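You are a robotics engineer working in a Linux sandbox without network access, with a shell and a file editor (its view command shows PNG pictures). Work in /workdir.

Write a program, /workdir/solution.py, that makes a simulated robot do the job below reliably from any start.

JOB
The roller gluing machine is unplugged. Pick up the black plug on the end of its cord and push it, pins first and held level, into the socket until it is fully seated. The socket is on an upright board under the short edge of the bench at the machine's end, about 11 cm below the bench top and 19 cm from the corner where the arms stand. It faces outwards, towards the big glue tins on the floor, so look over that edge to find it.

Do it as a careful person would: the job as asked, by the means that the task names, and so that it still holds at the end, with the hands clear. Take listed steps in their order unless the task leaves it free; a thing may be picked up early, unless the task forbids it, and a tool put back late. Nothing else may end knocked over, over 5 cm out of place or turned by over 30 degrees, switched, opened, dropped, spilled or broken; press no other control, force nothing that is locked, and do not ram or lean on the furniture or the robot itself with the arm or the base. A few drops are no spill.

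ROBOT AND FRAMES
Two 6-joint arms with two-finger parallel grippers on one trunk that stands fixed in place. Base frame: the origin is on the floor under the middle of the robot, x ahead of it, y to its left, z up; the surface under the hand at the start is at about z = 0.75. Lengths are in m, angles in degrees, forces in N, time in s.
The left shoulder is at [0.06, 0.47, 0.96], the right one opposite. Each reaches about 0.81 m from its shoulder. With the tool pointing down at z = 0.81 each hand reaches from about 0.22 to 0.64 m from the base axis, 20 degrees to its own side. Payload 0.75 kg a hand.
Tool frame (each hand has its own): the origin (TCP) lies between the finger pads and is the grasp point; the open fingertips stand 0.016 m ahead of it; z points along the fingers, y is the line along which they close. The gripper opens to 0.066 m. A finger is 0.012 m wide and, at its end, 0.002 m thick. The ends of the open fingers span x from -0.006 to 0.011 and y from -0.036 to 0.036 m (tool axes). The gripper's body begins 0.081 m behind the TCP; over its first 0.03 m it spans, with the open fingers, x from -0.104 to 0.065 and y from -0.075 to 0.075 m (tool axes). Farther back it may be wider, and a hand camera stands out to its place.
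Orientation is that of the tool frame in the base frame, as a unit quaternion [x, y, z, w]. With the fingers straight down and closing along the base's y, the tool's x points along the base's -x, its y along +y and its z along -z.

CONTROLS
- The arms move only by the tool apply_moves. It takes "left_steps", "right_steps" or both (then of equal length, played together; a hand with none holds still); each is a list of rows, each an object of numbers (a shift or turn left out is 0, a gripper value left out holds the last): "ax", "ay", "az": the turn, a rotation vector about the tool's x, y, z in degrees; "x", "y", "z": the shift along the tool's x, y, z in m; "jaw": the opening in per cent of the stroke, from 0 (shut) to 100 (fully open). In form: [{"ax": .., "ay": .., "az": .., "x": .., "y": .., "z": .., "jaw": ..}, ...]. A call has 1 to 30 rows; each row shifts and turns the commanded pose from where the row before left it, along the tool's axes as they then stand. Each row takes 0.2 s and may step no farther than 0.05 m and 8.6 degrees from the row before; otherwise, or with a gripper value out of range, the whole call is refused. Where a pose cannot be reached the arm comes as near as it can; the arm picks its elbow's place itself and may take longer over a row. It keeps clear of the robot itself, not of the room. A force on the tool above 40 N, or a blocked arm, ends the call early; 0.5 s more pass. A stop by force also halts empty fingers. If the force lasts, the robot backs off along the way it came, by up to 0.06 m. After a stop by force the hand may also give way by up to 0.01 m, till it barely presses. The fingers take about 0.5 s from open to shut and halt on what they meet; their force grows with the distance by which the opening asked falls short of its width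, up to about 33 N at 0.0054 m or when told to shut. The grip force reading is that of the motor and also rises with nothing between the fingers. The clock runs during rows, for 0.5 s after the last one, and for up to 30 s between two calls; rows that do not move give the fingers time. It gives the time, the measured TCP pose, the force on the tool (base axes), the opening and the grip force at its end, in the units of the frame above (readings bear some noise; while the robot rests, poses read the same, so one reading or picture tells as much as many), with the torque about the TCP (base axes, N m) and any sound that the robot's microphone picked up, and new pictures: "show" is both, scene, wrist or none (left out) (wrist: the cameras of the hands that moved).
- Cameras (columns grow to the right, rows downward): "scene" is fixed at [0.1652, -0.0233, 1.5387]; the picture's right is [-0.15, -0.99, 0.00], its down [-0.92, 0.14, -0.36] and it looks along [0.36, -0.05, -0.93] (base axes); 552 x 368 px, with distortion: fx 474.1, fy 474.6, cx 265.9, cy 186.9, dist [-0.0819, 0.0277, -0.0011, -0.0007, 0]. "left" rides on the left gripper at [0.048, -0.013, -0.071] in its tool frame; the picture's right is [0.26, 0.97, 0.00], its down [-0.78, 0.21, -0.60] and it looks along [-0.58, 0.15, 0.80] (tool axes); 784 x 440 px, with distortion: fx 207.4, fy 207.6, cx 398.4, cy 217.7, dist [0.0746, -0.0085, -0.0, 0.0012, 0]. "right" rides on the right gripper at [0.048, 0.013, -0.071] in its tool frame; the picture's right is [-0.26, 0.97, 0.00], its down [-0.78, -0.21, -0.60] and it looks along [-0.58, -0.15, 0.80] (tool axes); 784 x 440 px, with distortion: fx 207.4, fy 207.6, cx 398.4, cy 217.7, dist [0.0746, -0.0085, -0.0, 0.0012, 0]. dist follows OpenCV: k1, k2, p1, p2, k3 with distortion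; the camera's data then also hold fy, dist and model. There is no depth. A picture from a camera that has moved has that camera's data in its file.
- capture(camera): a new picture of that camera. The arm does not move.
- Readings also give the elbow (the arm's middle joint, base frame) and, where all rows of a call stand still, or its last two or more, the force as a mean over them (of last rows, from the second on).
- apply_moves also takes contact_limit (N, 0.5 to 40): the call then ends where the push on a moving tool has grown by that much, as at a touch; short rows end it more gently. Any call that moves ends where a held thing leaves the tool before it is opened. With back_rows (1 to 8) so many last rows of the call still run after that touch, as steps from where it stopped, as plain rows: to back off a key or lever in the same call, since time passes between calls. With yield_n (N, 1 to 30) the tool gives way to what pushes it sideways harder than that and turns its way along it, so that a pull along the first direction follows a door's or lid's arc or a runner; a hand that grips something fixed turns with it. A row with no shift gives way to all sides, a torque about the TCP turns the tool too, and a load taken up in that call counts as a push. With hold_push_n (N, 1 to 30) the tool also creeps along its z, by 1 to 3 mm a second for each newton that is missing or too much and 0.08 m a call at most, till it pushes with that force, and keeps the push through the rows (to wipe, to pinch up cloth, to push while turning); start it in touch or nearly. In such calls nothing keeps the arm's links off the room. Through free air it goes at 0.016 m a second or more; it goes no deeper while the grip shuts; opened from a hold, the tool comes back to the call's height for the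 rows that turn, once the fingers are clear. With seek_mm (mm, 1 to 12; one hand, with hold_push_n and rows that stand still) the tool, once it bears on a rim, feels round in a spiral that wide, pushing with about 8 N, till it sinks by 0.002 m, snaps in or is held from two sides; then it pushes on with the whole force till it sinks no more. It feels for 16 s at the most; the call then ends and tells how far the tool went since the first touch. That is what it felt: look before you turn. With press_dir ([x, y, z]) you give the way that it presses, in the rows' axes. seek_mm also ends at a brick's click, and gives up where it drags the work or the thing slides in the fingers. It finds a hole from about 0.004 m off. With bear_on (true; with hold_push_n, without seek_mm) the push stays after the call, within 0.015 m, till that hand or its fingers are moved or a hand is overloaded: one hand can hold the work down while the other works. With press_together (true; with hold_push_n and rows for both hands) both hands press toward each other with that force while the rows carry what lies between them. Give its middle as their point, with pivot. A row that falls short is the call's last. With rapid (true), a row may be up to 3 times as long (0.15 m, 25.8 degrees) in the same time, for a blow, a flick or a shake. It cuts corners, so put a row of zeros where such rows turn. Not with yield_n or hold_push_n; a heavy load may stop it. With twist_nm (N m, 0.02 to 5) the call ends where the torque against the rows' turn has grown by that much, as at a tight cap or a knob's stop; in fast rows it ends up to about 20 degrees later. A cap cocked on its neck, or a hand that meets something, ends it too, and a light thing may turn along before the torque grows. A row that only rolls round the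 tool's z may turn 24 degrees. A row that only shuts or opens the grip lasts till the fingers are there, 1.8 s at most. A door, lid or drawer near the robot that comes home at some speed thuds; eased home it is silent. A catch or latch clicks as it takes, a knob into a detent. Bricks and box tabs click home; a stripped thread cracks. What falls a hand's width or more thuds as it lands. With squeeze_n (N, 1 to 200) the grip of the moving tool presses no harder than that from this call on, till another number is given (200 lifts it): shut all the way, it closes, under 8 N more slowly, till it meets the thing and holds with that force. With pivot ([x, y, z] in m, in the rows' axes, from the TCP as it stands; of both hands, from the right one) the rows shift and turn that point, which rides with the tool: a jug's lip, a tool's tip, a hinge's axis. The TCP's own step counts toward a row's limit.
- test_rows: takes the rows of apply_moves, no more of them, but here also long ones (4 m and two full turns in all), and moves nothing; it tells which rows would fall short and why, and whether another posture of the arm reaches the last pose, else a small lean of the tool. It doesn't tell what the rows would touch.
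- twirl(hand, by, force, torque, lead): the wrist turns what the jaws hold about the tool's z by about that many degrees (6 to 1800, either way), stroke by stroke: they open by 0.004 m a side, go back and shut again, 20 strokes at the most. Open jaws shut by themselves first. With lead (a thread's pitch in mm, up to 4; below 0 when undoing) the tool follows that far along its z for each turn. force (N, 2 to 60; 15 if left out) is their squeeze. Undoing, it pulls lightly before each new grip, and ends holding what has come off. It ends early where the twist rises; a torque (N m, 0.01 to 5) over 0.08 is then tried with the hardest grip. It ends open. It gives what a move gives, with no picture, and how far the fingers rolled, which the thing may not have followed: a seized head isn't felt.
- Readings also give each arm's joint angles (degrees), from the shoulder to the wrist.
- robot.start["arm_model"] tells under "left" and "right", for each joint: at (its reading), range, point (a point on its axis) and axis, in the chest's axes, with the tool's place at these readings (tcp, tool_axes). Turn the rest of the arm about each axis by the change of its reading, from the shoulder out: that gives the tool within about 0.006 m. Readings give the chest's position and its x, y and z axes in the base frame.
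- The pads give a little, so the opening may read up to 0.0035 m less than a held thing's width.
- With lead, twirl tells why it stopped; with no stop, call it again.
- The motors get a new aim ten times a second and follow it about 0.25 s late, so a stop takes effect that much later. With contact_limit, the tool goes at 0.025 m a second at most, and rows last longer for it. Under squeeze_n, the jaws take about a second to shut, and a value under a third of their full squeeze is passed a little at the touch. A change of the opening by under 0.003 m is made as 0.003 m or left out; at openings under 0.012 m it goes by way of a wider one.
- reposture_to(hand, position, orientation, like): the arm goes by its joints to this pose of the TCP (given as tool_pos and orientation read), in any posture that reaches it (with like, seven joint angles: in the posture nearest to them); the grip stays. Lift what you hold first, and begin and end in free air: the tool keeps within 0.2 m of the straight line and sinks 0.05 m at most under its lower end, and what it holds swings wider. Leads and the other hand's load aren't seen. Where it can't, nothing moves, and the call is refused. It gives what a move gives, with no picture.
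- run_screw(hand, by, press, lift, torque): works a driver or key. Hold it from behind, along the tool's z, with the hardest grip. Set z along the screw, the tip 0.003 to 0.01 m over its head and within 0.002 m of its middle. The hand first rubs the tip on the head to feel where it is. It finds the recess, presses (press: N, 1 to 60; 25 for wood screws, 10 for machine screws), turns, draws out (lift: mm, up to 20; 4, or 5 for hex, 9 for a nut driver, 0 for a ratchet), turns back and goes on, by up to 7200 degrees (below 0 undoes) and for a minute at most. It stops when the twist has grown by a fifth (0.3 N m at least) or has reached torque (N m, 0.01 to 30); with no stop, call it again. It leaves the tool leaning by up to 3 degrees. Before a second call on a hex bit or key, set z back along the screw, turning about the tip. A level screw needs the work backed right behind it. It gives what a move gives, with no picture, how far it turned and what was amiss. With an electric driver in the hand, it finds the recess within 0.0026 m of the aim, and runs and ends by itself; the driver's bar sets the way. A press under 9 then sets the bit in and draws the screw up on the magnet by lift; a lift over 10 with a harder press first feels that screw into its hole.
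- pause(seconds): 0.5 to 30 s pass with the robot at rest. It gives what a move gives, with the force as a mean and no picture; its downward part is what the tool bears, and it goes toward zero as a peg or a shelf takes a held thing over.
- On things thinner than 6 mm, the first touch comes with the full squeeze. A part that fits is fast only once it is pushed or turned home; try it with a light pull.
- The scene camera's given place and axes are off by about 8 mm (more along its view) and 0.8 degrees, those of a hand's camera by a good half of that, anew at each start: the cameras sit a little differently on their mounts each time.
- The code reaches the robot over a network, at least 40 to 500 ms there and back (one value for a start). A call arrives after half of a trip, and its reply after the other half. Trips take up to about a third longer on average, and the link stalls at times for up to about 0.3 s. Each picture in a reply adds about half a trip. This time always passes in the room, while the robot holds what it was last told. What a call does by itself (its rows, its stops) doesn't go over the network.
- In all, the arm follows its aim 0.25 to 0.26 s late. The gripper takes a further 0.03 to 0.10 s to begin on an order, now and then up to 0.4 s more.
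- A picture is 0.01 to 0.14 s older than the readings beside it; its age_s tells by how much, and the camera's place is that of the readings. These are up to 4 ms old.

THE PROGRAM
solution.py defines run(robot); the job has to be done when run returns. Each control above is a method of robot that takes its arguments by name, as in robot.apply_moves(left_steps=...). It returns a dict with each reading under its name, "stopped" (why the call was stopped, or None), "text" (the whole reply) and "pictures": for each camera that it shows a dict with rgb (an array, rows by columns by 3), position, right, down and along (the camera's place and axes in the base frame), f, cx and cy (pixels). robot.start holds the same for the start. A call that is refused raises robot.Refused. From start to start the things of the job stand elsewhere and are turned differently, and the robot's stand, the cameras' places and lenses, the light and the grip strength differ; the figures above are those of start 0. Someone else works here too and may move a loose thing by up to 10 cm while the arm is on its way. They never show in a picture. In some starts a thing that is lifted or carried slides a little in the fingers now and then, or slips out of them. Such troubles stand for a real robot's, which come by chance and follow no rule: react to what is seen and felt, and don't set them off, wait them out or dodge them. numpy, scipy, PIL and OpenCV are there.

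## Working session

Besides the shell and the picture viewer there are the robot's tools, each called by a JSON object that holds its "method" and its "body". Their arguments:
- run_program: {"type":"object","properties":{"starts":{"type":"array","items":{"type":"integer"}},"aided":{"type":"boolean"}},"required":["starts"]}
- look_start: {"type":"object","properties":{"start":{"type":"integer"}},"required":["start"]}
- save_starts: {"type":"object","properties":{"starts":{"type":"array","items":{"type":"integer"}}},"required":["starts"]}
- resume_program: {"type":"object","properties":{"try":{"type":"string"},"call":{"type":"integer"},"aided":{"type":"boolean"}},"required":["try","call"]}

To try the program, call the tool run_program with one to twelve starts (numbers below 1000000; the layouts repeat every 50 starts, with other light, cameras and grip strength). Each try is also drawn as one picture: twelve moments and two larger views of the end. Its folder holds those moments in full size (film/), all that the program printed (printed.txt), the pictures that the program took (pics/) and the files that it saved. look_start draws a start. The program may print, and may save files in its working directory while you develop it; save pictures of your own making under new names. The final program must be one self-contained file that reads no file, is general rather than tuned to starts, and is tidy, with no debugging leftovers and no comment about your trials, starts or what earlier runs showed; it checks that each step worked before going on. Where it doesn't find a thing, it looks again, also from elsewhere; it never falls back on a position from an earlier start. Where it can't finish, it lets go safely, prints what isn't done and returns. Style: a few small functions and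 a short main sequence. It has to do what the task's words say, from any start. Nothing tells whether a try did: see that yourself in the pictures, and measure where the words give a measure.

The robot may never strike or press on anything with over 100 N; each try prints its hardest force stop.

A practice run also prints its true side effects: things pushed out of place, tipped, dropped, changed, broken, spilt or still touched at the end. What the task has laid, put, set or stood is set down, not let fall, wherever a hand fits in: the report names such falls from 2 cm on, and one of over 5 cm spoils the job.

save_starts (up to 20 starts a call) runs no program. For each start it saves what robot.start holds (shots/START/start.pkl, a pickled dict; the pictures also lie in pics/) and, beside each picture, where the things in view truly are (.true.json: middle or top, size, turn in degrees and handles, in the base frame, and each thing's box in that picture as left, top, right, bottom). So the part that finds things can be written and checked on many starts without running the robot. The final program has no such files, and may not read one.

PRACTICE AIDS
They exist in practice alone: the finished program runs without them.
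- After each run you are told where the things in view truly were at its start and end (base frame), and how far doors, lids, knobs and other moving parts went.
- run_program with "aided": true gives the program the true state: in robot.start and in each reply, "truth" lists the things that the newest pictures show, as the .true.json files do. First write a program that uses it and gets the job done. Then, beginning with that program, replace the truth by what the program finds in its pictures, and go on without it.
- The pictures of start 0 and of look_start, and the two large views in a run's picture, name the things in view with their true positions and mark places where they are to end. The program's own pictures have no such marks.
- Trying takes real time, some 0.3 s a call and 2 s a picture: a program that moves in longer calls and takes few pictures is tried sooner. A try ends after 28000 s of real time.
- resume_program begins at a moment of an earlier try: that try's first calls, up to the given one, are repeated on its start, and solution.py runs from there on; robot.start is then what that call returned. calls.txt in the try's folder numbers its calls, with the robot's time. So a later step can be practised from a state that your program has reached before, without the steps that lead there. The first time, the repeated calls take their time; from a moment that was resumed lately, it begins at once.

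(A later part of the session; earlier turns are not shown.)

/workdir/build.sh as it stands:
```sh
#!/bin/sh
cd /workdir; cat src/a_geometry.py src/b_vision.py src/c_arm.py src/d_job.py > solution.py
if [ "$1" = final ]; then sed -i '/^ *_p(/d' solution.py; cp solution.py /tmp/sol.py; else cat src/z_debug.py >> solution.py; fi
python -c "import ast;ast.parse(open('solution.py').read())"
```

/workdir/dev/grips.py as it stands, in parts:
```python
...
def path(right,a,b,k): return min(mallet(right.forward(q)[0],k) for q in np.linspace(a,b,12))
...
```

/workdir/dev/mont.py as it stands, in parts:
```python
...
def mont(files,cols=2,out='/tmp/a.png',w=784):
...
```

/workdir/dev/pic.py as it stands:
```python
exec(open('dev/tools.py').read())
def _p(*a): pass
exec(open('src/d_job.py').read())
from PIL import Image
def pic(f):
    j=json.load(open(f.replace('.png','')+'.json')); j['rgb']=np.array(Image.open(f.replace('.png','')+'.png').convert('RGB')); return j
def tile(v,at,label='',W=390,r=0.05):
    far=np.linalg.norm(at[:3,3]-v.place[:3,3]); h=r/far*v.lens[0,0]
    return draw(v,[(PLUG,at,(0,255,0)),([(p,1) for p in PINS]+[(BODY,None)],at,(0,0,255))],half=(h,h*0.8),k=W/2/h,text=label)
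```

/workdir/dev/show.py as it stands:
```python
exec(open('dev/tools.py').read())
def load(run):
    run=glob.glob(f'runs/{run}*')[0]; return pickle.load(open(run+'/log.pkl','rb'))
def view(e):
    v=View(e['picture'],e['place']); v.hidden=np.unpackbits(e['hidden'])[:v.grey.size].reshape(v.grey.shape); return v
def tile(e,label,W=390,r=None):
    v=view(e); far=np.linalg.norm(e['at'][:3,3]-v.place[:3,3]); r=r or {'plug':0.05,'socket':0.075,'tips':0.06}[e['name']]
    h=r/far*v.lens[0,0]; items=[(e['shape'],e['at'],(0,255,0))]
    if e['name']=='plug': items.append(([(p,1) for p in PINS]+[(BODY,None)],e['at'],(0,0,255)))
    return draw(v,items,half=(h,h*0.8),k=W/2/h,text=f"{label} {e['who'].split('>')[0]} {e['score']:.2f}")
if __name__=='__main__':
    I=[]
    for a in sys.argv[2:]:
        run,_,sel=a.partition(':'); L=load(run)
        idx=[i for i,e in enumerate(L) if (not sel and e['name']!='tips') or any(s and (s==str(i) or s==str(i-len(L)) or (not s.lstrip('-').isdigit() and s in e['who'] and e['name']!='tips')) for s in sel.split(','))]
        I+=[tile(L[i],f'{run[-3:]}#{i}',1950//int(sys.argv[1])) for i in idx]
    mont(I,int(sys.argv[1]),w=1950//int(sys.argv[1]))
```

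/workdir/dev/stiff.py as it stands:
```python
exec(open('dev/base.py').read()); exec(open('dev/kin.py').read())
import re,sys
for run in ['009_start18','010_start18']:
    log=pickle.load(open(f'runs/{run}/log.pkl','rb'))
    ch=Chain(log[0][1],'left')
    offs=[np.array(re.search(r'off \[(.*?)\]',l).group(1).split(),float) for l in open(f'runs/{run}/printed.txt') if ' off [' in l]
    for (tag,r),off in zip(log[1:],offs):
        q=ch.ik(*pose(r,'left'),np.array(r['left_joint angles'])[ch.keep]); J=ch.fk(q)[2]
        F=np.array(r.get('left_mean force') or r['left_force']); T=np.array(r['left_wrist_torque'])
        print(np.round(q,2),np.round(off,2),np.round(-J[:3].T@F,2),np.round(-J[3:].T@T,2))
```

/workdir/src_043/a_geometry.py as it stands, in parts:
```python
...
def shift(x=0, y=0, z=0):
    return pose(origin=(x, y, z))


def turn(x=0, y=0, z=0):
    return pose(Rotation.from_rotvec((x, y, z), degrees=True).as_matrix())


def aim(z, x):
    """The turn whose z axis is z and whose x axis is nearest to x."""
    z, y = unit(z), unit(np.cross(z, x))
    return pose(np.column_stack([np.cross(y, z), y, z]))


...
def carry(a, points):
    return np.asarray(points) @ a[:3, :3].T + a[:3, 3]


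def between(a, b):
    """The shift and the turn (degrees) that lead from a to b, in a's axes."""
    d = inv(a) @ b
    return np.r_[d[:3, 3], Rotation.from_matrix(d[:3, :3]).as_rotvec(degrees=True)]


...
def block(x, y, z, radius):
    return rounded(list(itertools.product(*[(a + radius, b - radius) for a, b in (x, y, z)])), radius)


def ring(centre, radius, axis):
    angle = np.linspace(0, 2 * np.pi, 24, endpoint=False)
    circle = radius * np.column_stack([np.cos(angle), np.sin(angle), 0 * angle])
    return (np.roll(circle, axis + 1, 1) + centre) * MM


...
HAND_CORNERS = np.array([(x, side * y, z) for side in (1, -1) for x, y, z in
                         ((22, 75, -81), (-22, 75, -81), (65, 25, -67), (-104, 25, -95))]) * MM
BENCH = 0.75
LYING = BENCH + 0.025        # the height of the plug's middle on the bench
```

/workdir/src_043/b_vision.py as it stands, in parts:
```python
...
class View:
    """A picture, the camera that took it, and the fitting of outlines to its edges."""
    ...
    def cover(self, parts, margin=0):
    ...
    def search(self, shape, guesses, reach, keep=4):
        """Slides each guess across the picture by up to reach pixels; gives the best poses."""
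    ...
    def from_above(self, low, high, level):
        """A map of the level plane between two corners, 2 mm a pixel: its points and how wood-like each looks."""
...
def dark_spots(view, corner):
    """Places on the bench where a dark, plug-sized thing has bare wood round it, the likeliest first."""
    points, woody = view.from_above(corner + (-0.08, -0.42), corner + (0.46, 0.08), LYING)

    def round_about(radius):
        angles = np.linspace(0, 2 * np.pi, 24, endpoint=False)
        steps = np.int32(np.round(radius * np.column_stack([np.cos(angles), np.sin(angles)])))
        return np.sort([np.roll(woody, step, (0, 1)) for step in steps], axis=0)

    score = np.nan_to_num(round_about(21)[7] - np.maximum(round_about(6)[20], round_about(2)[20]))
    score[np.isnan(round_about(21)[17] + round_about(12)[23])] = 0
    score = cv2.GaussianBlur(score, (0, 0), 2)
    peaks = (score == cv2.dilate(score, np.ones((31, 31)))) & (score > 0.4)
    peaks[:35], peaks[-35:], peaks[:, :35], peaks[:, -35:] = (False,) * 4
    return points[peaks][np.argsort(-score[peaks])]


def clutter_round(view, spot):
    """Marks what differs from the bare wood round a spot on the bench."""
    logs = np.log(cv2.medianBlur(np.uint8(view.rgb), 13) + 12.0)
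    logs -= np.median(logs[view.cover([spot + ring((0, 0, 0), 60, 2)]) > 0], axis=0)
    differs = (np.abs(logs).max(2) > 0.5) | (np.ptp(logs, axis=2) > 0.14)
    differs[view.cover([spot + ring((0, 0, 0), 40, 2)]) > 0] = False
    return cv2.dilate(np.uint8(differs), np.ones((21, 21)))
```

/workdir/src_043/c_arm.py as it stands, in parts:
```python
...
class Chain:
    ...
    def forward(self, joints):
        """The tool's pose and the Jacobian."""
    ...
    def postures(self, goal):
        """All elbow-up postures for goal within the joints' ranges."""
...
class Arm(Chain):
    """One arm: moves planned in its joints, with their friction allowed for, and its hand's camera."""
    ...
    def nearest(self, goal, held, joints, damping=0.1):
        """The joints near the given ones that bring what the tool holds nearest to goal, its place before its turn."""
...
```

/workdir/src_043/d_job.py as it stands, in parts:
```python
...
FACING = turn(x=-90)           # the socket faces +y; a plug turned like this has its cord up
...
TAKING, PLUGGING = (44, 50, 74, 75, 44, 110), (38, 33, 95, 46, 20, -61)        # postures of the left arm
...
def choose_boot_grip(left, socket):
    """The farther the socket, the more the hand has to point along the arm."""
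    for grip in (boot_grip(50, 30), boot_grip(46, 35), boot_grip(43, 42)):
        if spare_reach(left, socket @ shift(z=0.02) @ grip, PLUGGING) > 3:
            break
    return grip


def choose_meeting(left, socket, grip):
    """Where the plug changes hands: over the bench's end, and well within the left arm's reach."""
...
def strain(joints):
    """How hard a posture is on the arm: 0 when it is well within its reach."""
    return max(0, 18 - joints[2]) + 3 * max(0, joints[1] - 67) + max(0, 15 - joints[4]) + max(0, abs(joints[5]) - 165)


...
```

```bash
cd /workdir && cp -r src src_044 && ./build.sh final && cat > /tmp/sw2.py <<'E'
import pickle,sys,numpy as np
sys.path.insert(0,'/tmp'); import sol; from sol import *
np.set_printoptions(precision=0,suppress=True,linewidth=200)
st=pickle.load(open('shots/0/start.pkl','rb'))
class Rb: start=st
L,R=Arm(Rb,'left'),Arm(Rb,'right'); print(L.low,L.high)
def bg(lean,side,flip):
    return turn(y=side) @ shift(0, 0.01, -0.009) @ turn(x=-lean) @ aim((0, 0, -1), (0, flip, 0)) @ shift(-0.003, 0, -0.016)
for s in ((0.43,0.048),(0.48,-0.002),(0.53,-0.052),(0.53,0.048)):
    sock=shift(*s,0.64)@FACING; g=choose_boot_grip(L,sock); m=choose_meeting(L,sock,g); print(s,m[:3,3]*1000)
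    for r in (-30,-15,0,25,45,65,90):
        t=m@turn(y=r)@g; j=L.nearest(t,np.eye(4),TAKING,0.01); j2=L.nearest(t@shift(z=-0.08),np.eye(4),TAKING,0.01)
        print('  r',r,j,j2,np.linalg.norm(between(t,L.forward(j)[0])[3:]).round(1),'low',((carry(t,HAND_CORNERS)[:,2].min()-BENCH)*1000).round())
    for side,r in ((90,0),(90,-15),(65,0),(65,-15),(25,0),(-25,25),(-65,45),(-65,65),(-90,65)):
        o=[]
        for lean,flip in itertools.product((10,30,45),(1,-1)):
            t=m@turn(y=r)@bg(lean,side,flip); P=R.postures(t)
            o.append(f"{min(strain(p) for p in P):3.0f}/{(carry(t,HAND_CORNERS)[:,2].min()-BENCH)*1000:3.0f}" if P else '   -   ')
        print('     side',side,r,o)
E
python /tmp/sw2.py
```

```text
[-175. -104.    2. -175. -105. -175.] [175.  70. 178. 175. 126. 175.]
(0.43, 0.048) [370. -52. 820.]
  r -30 [ 39.  51.  85.  89.  64. 113.] [ 31.  45.  91.  83.  70. 112.] 0.0 low 25.0
  r -15 [ 42.  46.  89.  87.  53. 105.] [ 33.  37.  98.  81.  59. 104.] 0.0 low 42.0
  r 0 [44. 41. 94. 86. 42. 95.] [ 37.  30. 104.  81.  47.  95.] 0.0 low 45.0
  r 25 [ 51.  35. 101.  98.  22.  69.] [ 46.  21. 114.  92.  25.  72.] 0.0 low 53.0
  r 45 [ 57.  34. 106. 155.  12.   1.] [ 55.  19. 120. 150.  12.   5.] 0.1 low 50.0
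  r 65 [ 62.  35. 108.  28. -24. 118.] [ 65.  21. 124.  31. -26. 117.] 0.0 low 44.0
  r 90 [ 68.  41. 108.  39. -46.  94.] [ 74.  31. 125.  43. -52.  97.] 0.0 low 25.0
     side 90 0 ['  0/ -5', '  0/ -5', '  0/ -5', '  0/ -5', '  0/ -5', '  0/ -5']
     side 90 -15 ['  0/ 19', '  0/ 19', '  0/ 15', '  0/ 14', '  0/ 10', '  0/  8']
     side 65 0 ['  0/ 37', '  0/ 37', '  0/ 30', '  0/ 28', '  0/ 22', '  0/ 20']
     side 65 -15 ['  0/ 66', '  0/ 65', ' 42/ 55', ' 42/ 53', '  0/ 42', '  0/ 39']
     side 25 0 ['  0/114', '  0/113', '  0/ 88', '  0/ 90', '  0/ 65', '  0/ 54']
     side -25 25 ['  0/132', '  0/152', '  0/102', '  0/104', '  0/ 76', '  0/ 64']
     side -65 45 ['  0/120', '  0/122', '  0/ 91', '  0/ 93', '  0/ 67', '  0/ 56']
     side -65 65 ['  0/132', '  0/152', '  0/102', '  0/104', '  0/ 76', '  0/ 64']
     side -90 65 ['  0/114', '  0/113', '  0/ 88', '  0/ 90', '  0/ 65', '  0/ 54']
(0.48, -0.002) [ 420. -102.  820.]
  r -30 [ 40.  63.  58.  83.  64. 129.] [ 32.  56.  68.  80.  70. 126.] 0.0 low 25.0
  r -15 [ 42.  57.  65.  78.  55. 121.] [ 35.  48.  76.  76.  60. 117.] 0.0 low 42.0
  r 0 [ 45.  52.  71.  74.  44. 112.] [ 38.  41.  84.  73.  48. 108.] 0.0 low 45.0
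  r 25 [50. 45. 80. 72. 23. 97.] [46. 31. 96. 74. 26. 91.] 0.0 low 53.0
  r 45 [55. 43. 86. 94.  6. 61.] [ 54.  28. 103. 110.   8.  45.] 0.1 low 50.0
  r 65 [ 60.  44.  90.  38. -14. 106.] [ 61.  29. 108.  35. -18. 111.] 0.0 low 44.0
  r 90 [ 64.  49.  91.  43. -37.  86.] [ 69.  37. 110.  43. -44.  91.] 0.0 low 25.0
     side 90 0 ['  0/ -5', '  0/ -5', ' 97/ -5', ' 97/ -5', '  0/ -5', '  0/ -5']
     side 90 -15 ['  0/ 19', '  0/ 19', ' 78/ 15', ' 78/ 14', '  0/ 10', '  0/  8']
     side 65 0 ['  0/ 37', '  0/ 37', '  0/ 30', '  0/ 28', '  0/ 22', '  0/ 20']
     side 65 -15 ['  0/ 66', '  0/ 65', '  0/ 55', '  0/ 53', '  0/ 42', '  0/ 39']
     side 25 0 ['  0/114', '  0/113', '  0/ 88', '  0/ 90', '  0/ 65', '  0/ 54']
     side -25 25 ['  0/132', '  0/152', '  0/102', '  0/104', '  0/ 76', '  0/ 64']
     side -65 45 ['  0/120', '  0/122', '  0/ 91', '  0/ 93', '  0/ 67', '  0/ 56']
     side -65 65 ['  0/132', '  0/152', '  0/102', '  0/104', '  0/ 76', '  0/ 64']
     side -90 65 ['  0/114', '  0/113', '  0/ 88', '  0/ 90', '  0/ 65', '  0/ 54']
(0.53, -0.052) [ 425. -152.  820.]
  r -30 [ 45.  69.  49.  92.  58. 142.] [ 37.  59.  67.  92.  65. 134.] 0.0 low 14.0
  r -15 [ 46.  63.  54.  82.  50. 139.] [ 40.  52.  72.  83.  55. 131.] 0.0 low 35.0
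  r 0 [ 49.  58.  58.  69.  41. 139.] [ 43.  45.  76.  73.  44. 131.] 0.0 low 57.0
  r 25 [ 55.  53.  62.  38.  27. 153.] [ 52.  37.  81.  44.  26. 145.] 0.0 low 67.0
  r 45 [ 59.  52.  63.   2.  22. 175.] [ 60.  36.  82.   2.  19. 175.] 2.6 low 73.0
  r 65 [ 66.  54.  62. 133. -29.  32.] [ 69.  38.  80. 126. -29.  41.] 0.0 low 65.0
  r 90 [ 71.  60.  58. 105. -43.  42.] [ 77.  47.  76. 102. -47.  50.] 0.0 low 48.0
     side 90 0 ['102/ -5', '102/ -5', '  0/ -5', '  0/ -5', '  0/ -5', '  0/ -5']
     side 90 -15 [' 79/ 19', ' 79/ 19', '  0/ 15', '  0/ 14', '  0/ 10', '  0/  8']
     side 65 0 [' 62/ 37', ' 62/ 37', '  0/ 30', '  0/ 28', '  0/ 22', '  0/ 20']
     side 65 -15 ['  0/ 66', '  0/ 65', '  0/ 55', '  0/ 53', '  0/ 42', '  0/ 39']
     side 25 0 ['  0/114', '  0/113', '  0/ 88', '  0/ 90', '  0/ 65', '  0/ 54']
     side -25 25 ['  0/132', '  0/152', '  0/102', '  0/104', '  0/ 76', '  0/ 64']
     side -65 45 ['  0/120', '  0/122', '  0/ 91', '  0/ 93', '  0/ 67', '  0/ 56']
     side -65 65 ['  0/132', '  0/152', '  0/102', '  0/104', '  0/ 76', '  0/ 64']
     side -90 65 ['  0/114', '  0/113', '  0/ 88', '  0/ 90', '  0/ 65', '  0/ 54']
(0.53, 0.048) [470. -52. 820.]
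  r -30 [ 33.  65.  53.  79.  71. 131.] [ 25.  60.  60.  75.  77. 129.] 0.0 low 25.0
  r -15 [ 35.  59.  61.  74.  61. 121.] [ 27.  51.  70.  71.  67. 118.] 0.0 low 42.0
  r 0 [ 37.  53.  69.  70.  50. 111.] [ 30.  43.  80.  69.  56. 108.] 0.0 low 45.0
  r 25 [42. 45. 81. 71. 30. 92.] [37. 32. 95. 71. 33. 88.] 0.0 low 53.0
  r 45 [46. 42. 88. 93. 13. 57.] [ 44.  28. 104.  98.  15.  51.] 0.1 low 50.0
  r 65 [ 51.  42.  93.   6. -14. 132.] [ 51.  28. 112.   6. -18. 133.] 0.1 low 44.0
  r 90 [ 56.  46.  96.  27. -36.  97.] [ 59.  35. 115.  28. -44. 100.] 0.0 low 25.0
     side 90 0 ['  0/ -5', '  0/ -5', ' 85/ -5', ' 85/ -5', '  0/ -5', '  0/ -5']
     side 90 -15 ['  0/ 19', '  0/ 19', ' 67/ 15', ' 67/ 14', '  0/ 10', '  0/  8']
     side 65 0 ['  0/ 37', '  0/ 37', '  0/ 30', '  0/ 28', '  0/ 22', '  0/ 20']
     side 65 -15 ['  0/ 66', '  0/ 65', '  0/ 55', '  0/ 53', '  0/ 42', '  0/ 39']
     side 25 0 ['  0/114', '  0/113', '  0/ 88', '  0/ 90', '  0/ 65', '  0/ 54']
     side -25 25 ['  0/132', '  0/152', '  0/102', '  0/104', '  0/ 76', '  0/ 64']
     side -65 45 ['   -   ', '   -   ', '  0/ 91', '   -   ', '  0/ 67', '  0/ 56']
     side -65 65 ['  0/132', '  0/152', '  0/102', '  0/104', '  0/ 76', '  0/ 64']
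     side -90 65 ['   -   ', '   -   ', '   -   ', '   -   ', '  0/ 65', '   -   ']
```

```bash
cd /workdir && cat > dev/cases.py <<'E'
"""Collects (scene, surveys, hovers, truth) from debug logs into dev/cases/*.pkl"""
import sys,os
exec(open('dev/show.py').read().split("if __name__")[0])
os.makedirs('dev/cases',exist_ok=True)
for d in [d for n in sys.argv[1:] for d in sorted(glob.glob(f'runs/{n}_*'))]:
    try: L=pickle.load(open(d+'/log.pkl','rb'))
    except Exception: continue
    cases=[];sock=None;last=None
    for i,e in enumerate(L):
        if e['name']=='socket' and 'find_socket' in e['who'] and e['score']>0.6: sock=e['at']
        if e['name']!='plug' or not ('find_plug' in e['who'] or 'pick_up' in e['who']): continue
        new=e['picture'] is not last; last=e['picture']
        k={q:e[q] for q in ('picture','place','hidden','at','score')}; k['truth']=e['truth'].get('roller gluing machine plug')
        kind='scene' if e['picture']['rgb'].shape[1]==552 else 'surveys' if 'find_plug' in e['who'] else 'hovers'
        if kind=='scene' and (not cases or cases[-1]['scene'][0]['picture'] is not e['picture']): cases.append(dict(name=f'{d[5:]}_{i}',socket=sock,scene=[k],surveys=[],hovers=[]))
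        elif kind!='scene' and cases:
            c=cases[-1][kind]
            if not c or c[-1]['picture'] is not e['picture']: c.append(k)
            elif k['score']>c[-1]['score']: c[-1]=k
    for c in cases: pickle.dump(c,open(f"dev/cases/{c['name']}.pkl",'wb'))
E
python dev/cases.py '03[6-9]' '04*'; ls dev/cases | wc -l; du -sh dev/cases; python - <<'E'
import glob,pickle,numpy as np
for f in sorted(glob.glob('/workdir/dev/cases/*'))[::3]:
    c=pickle.load(open(f,'rb')); s=c['socket'][:3,3]*1000
    print(np.round([(s[0]-405)%50-25,(s[1]+77)%50-25,s[2]-640]),end=' ')
E
```

```text
64
245M	dev/cases
[ 1. 14. -2.] [21. -5.  1.] [21. 14.  1.] [21. -3.  3.] [-15.  13. -19.] [-2. 14. -7.] [-20.   4.   6.] [-13.  10.  -7.] [-20.   6.  -6.] [-4.  2. 14.] [-14.  16. -23.] [-13.  15. -23.] [-17.   3.  -2.] [-14.   9.  -3.] [-8.  7.  8.] [-13.  16. -23.] [17. 10. 15.] [11. 15. -3.] [-11.  12. -10.] [19. 17.  9.] [19. 17.  9.] [11. 18.  2.] 
```

```bash
cd /workdir && cat > /tmp/t.py <<'E'
exec(open('dev/pic.py').read())
def view(e):
    v=View(e['picture'],e['place']); v.hidden=np.unpackbits(e['hidden'])[:v.grey.size].reshape(v.grey.shape); return v
def spots(view, corner, q):
    points, woody = view.from_above(corner + (-0.08, -0.42), corner + (0.46, 0.11), LYING)
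    def round_about(radius):
        angles = np.linspace(0, 2 * np.pi, 24, endpoint=False)
        steps = np.int32(np.round(radius * np.column_stack([np.cos(angles), np.sin(angles)])))
        return np.sort([np.roll(woody, step, (0, 1)) for step in steps], axis=0)
    R21=round_about(21); inner=np.maximum(round_about(6)[20], round_about(2)[20]); bad=np.isnan(R21[17] + round_about(12)[23]); out=[]
    for k in q:
        score = np.nan_to_num(R21[k].mean(0) - inner); score[bad]=0
        score = cv2.GaussianBlur(score, (0, 0), 2)
        peaks = (score == cv2.dilate(score, np.ones((31, 31)))) & (score > 0.2)
        peaks[:35], peaks[-35:], peaks[:, :35], peaks[:, -35:] = (False,) * 4
        o=np.argsort(-score[peaks]); out.append((points[peaks][o],score[peaks][o]))
    return out
Q=[slice(7,8),slice(7,14),slice(7,17)]
def rep(name,v,corner,xy,always=False):
    s='';bad=always
    for P,S in spots(v,corner,Q):
        d=np.linalg.norm(P[:,:2]-xy,axis=1); i=np.flatnonzero(d<0.04)
        if len(i): s+=f" | rank {i[0]}/{len(P)} {S[i[0]]:.2f} other {max(np.delete(S,i[0]),default=0):.2f} d{d[i[0]]*1000:.0f}"; bad|=i[0]>0 or S[i[0]]<0.5
        else: s+=f' | none/{len(P)}'; bad=True
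    if bad: print(name,s)
rep('043_33 scene',View(pic('runs/043_start33/pics/037_scene')),np.array([0.34,0.005]),(0.435,0.015),1)
rep('043_33 hand',View(pic('runs/043_start33/pics/042_right')),np.array([0.34,0.005]),(0.435,0.0),1)
for f in sorted(glob.glob('dev/cases/*')):
    c=pickle.load(open(f,'rb')); corner=c['socket'][:2,3]-(0.19,0); t=c['scene'][0]['truth']
    xy=t['centre'][:2] if t else c['hovers'][-1]['at'][:2,3] if c['hovers'] else None
    if xy is None: continue
    al='044_start30_4' in f or '044_start33_16' in f
    rep(c['name']+' scene',view(c['scene'][0]),corner,xy,al); rep(c['name']+' hand',view(c['surveys'][0]),corner,xy,al)
E
python /tmp/t.py
```

```text
043_33 scene  | none/1 | rank 0/1 0.62 other 0.00 d38 | rank 0/2 0.68 other 0.21 d36
043_33 hand  | none/3 | none/6 | none/7
036_start26_4 scene  | rank 0/4 0.68 other 0.49 d17 | rank 0/6 0.72 other 0.68 d17 | rank 1/7 0.74 other 0.76 d17
036_start26_4 hand  | rank 0/3 0.59 other 0.28 d18 | rank 1/5 0.70 other 0.72 d19 | rank 2/7 0.75 other 1.10 d19
037_start79_4 hand  | rank 0/2 0.76 other 0.34 d5 | rank 0/5 0.82 other 0.80 d5 | rank 2/6 0.85 other 1.11 d5
038_start229_4 hand  | rank 0/2 0.68 other 0.34 d6 | rank 1/5 0.75 other 0.97 d6 | rank 2/5 0.78 other 1.29 d7
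040_start207_4 hand  | rank 0/2 0.79 other 0.38 d12 | rank 1/5 0.85 other 0.87 d3 | rank 1/6 0.89 other 1.22 d5
040_start212_4 hand  | rank 0/2 0.84 other 0.44 d5 | rank 0/7 0.89 other 0.66 d12 | rank 2/9 0.91 other 1.03 d12
040_start213_4 hand  | rank 0/3 0.77 other 0.38 d14 | rank 0/7 0.83 other 0.66 d13 | rank 1/8 0.85 other 0.98 d13
041_start216_4 hand  | rank 0/3 0.73 other 0.32 d6 | rank 0/5 0.80 other 0.71 d7 | rank 1/6 0.83 other 1.07 d7
041_start218_4 hand  | rank 1/4 0.42 other 0.61 d5 | rank 1/4 0.50 other 0.69 d5 | rank 1/5 0.53 other 0.73 d5
041_start220_163 scene  | none/5 | none/7 | rank 6/7 0.25 other 0.85 d38
041_start220_163 hand  | none/2 | none/4 | none/6
041_start220_177 scene  | none/5 | none/7 | rank 7/8 0.25 other 0.85 d38
041_start220_177 hand  | none/2 | none/3 | none/4
041_start220_4 hand  | rank 0/4 0.51 other 0.22 d19 | rank 0/4 0.56 other 0.41 d20 | rank 1/5 0.58 other 0.80 d20
041_start221_4 hand  | rank 0/2 0.83 other 0.29 d4 | rank 0/4 0.88 other 0.67 d4 | rank 1/5 0.90 other 0.92 d4
041_start224_4 scene  | rank 0/6 0.76 other 0.58 d13 | rank 0/6 0.79 other 0.76 d13 | rank 1/7 0.80 other 0.81 d13
042_start201_4 hand  | rank 0/2 0.83 other 0.31 d6 | rank 0/6 0.94 other 0.68 d6 | rank 1/6 0.96 other 1.04 d7
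042_start220_4 hand  | rank 0/3 0.50 other 0.22 d17 | rank 0/4 0.55 other 0.42 d17 | rank 1/5 0.57 other 0.76 d17
042_start226_4 scene  | rank 0/5 0.65 other 0.53 d11 | rank 0/7 0.70 other 0.69 d11 | rank 1/7 0.73 other 0.77 d11
042_start226_4 hand  | rank 0/3 0.68 other 0.28 d21 | rank 1/6 0.77 other 1.00 d21 | rank 1/6 0.81 other 1.28 d21
042_start79_4 hand  | rank 0/2 0.77 other 0.34 d7 | rank 0/5 0.82 other 0.75 d7 | rank 2/6 0.85 other 1.08 d7
044_start30_18 hand  | rank 0/1 0.51 other 0.00 d9 | rank 0/4 0.55 other 0.45 d9 | rank 1/7 0.57 other 0.71 d9
044_start30_4 scene  | rank 0/2 0.40 other 0.25 d23 | rank 0/6 0.63 other 0.36 d18 | rank 0/6 0.69 other 0.41 d17
044_start30_4 hand  | rank 0/2 0.75 other 0.22 d15 | rank 0/2 0.82 other 0.37 d15 | rank 0/4 0.84 other 0.45 d15
044_start33_16 scene  | rank 0/1 0.44 other 0.00 d17 | rank 0/2 0.66 other 0.24 d17 | rank 0/2 0.71 other 0.33 d19
044_start33_16 hand  | rank 0/4 0.76 other 0.48 d8 | rank 0/4 0.81 other 0.63 d8 | rank 0/5 0.84 other 0.79 d8
```

```bash
cd /workdir && python - <<'E'
import re
def sub(f,a,b):
    s=open(f).read(); assert s.count(a)==1,(f,a,s.count(a)); open(f,'w').write(s.replace(a,b))
def fn(f,name,new):
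    s=open(f).read(); m=re.search(rf'^def {name}\(.*?(?=^\n\n\S|\Z)',s,re.S|re.M); open(f,'w').write(s[:m.start()]+new.lstrip('\n')+s[m.end():])
open('dev/ed.py','w').write('''import re
def sub(f,a,b):
    s=open(f).read(); assert s.count(a)==1,(f,a,s.count(a)); open(f,'w').write(s.replace(a,b))
def fn(f,name,new):
    s=open(f).read(); m=re.search(rf'^def {name}\\(.*?(?=^\\n\\n\\S|\\Z)',s,re.S|re.M); open(f,'w').write(s[:m.start()]+new.lstrip('\\n')+s[m.end():])
A,B,C,D=('src/a_geometry.py','src/b_vision.py','src/c_arm.py','src/d_job.py')
''')
B,D='src/b_vision.py','src/d_job.py'
sub(B,"corner + (0.46, 0.08)","corner + (0.46, 0.11)")
sub(B,"round_about(21)[7] - np.maximum","round_about(21)[7:14].mean(0) - np.maximum")
fn(B,'clutter_round','''
def clutter_round(view, spot, corner):
    """Marks what, on the bench, differs from the bare wood round a spot."""
    logs = np.log(cv2.medianBlur(np.uint8(view.rgb), 13) + 12.0)
    logs -= np.median(logs[view.cover([spot + ring((0, 0, 0), 60, 2)]) > 0], axis=0)
    differs = (np.abs(logs).max(2) > 0.5) | (np.ptp(logs, axis=2) > 0.14)
    differs[view.cover([spot + ring((0, 0, 0), 40, 2)]) > 0] = False
    bench = view.cover([np.r_[corner, BENCH] + block((45, 560), (-500, -45), (0, 0), 0)])
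    return cv2.dilate(differs * bench, np.ones((21, 21)))
''')
E
cat > /tmp/t.py <<'E'
exec(open('dev/pic.py').read())
def view(e):
    v=View(e['picture'],e['place']); v.hidden=np.unpackbits(e['hidden'])[:v.grey.size].reshape(v.grey.shape); return v
def clutter_on_bench(view, corner):
    def patch(x, y): return view.cover([np.r_[corner, BENCH] + block(x, y, (0, 0), 0)])
    logs = np.log(cv2.medianBlur(np.uint8(view.rgb), 13) + 12.0)
    logs -= np.median(logs[patch((45, 280), (-220, -45)) > 0], axis=0)
    differs = (np.abs(logs).max(2) > 0.5) | (np.ptp(logs, axis=2) > 0.14)
    return cv2.dilate(differs * patch((45, 560), (-500, -45)), np.ones((21, 21)))
I=[]
for f in sorted(glob.glob('dev/cases/04*_4.pkl'))[::-2][:16]:
    c=pickle.load(open(f,'rb')); corner=c['socket'][:2,3]-(0.19,0); v=view(c['scene'][0])
    m=clutter_on_bench(v,corner); im=np.ascontiguousarray(np.uint8(v.rgb[...,::-1]))
    cv2.drawContours(im,cv2.findContours(m,cv2.RETR_LIST,cv2.CHAIN_APPROX_NONE)[0],-1,(0,255,0),1); cv2.putText(im,c['name'],(4,14),0,0.5,(0,255,255),1); I.append(im)
mont(I,4,w=480)
E
python /tmp/t.py
```

```text
(no output)
```

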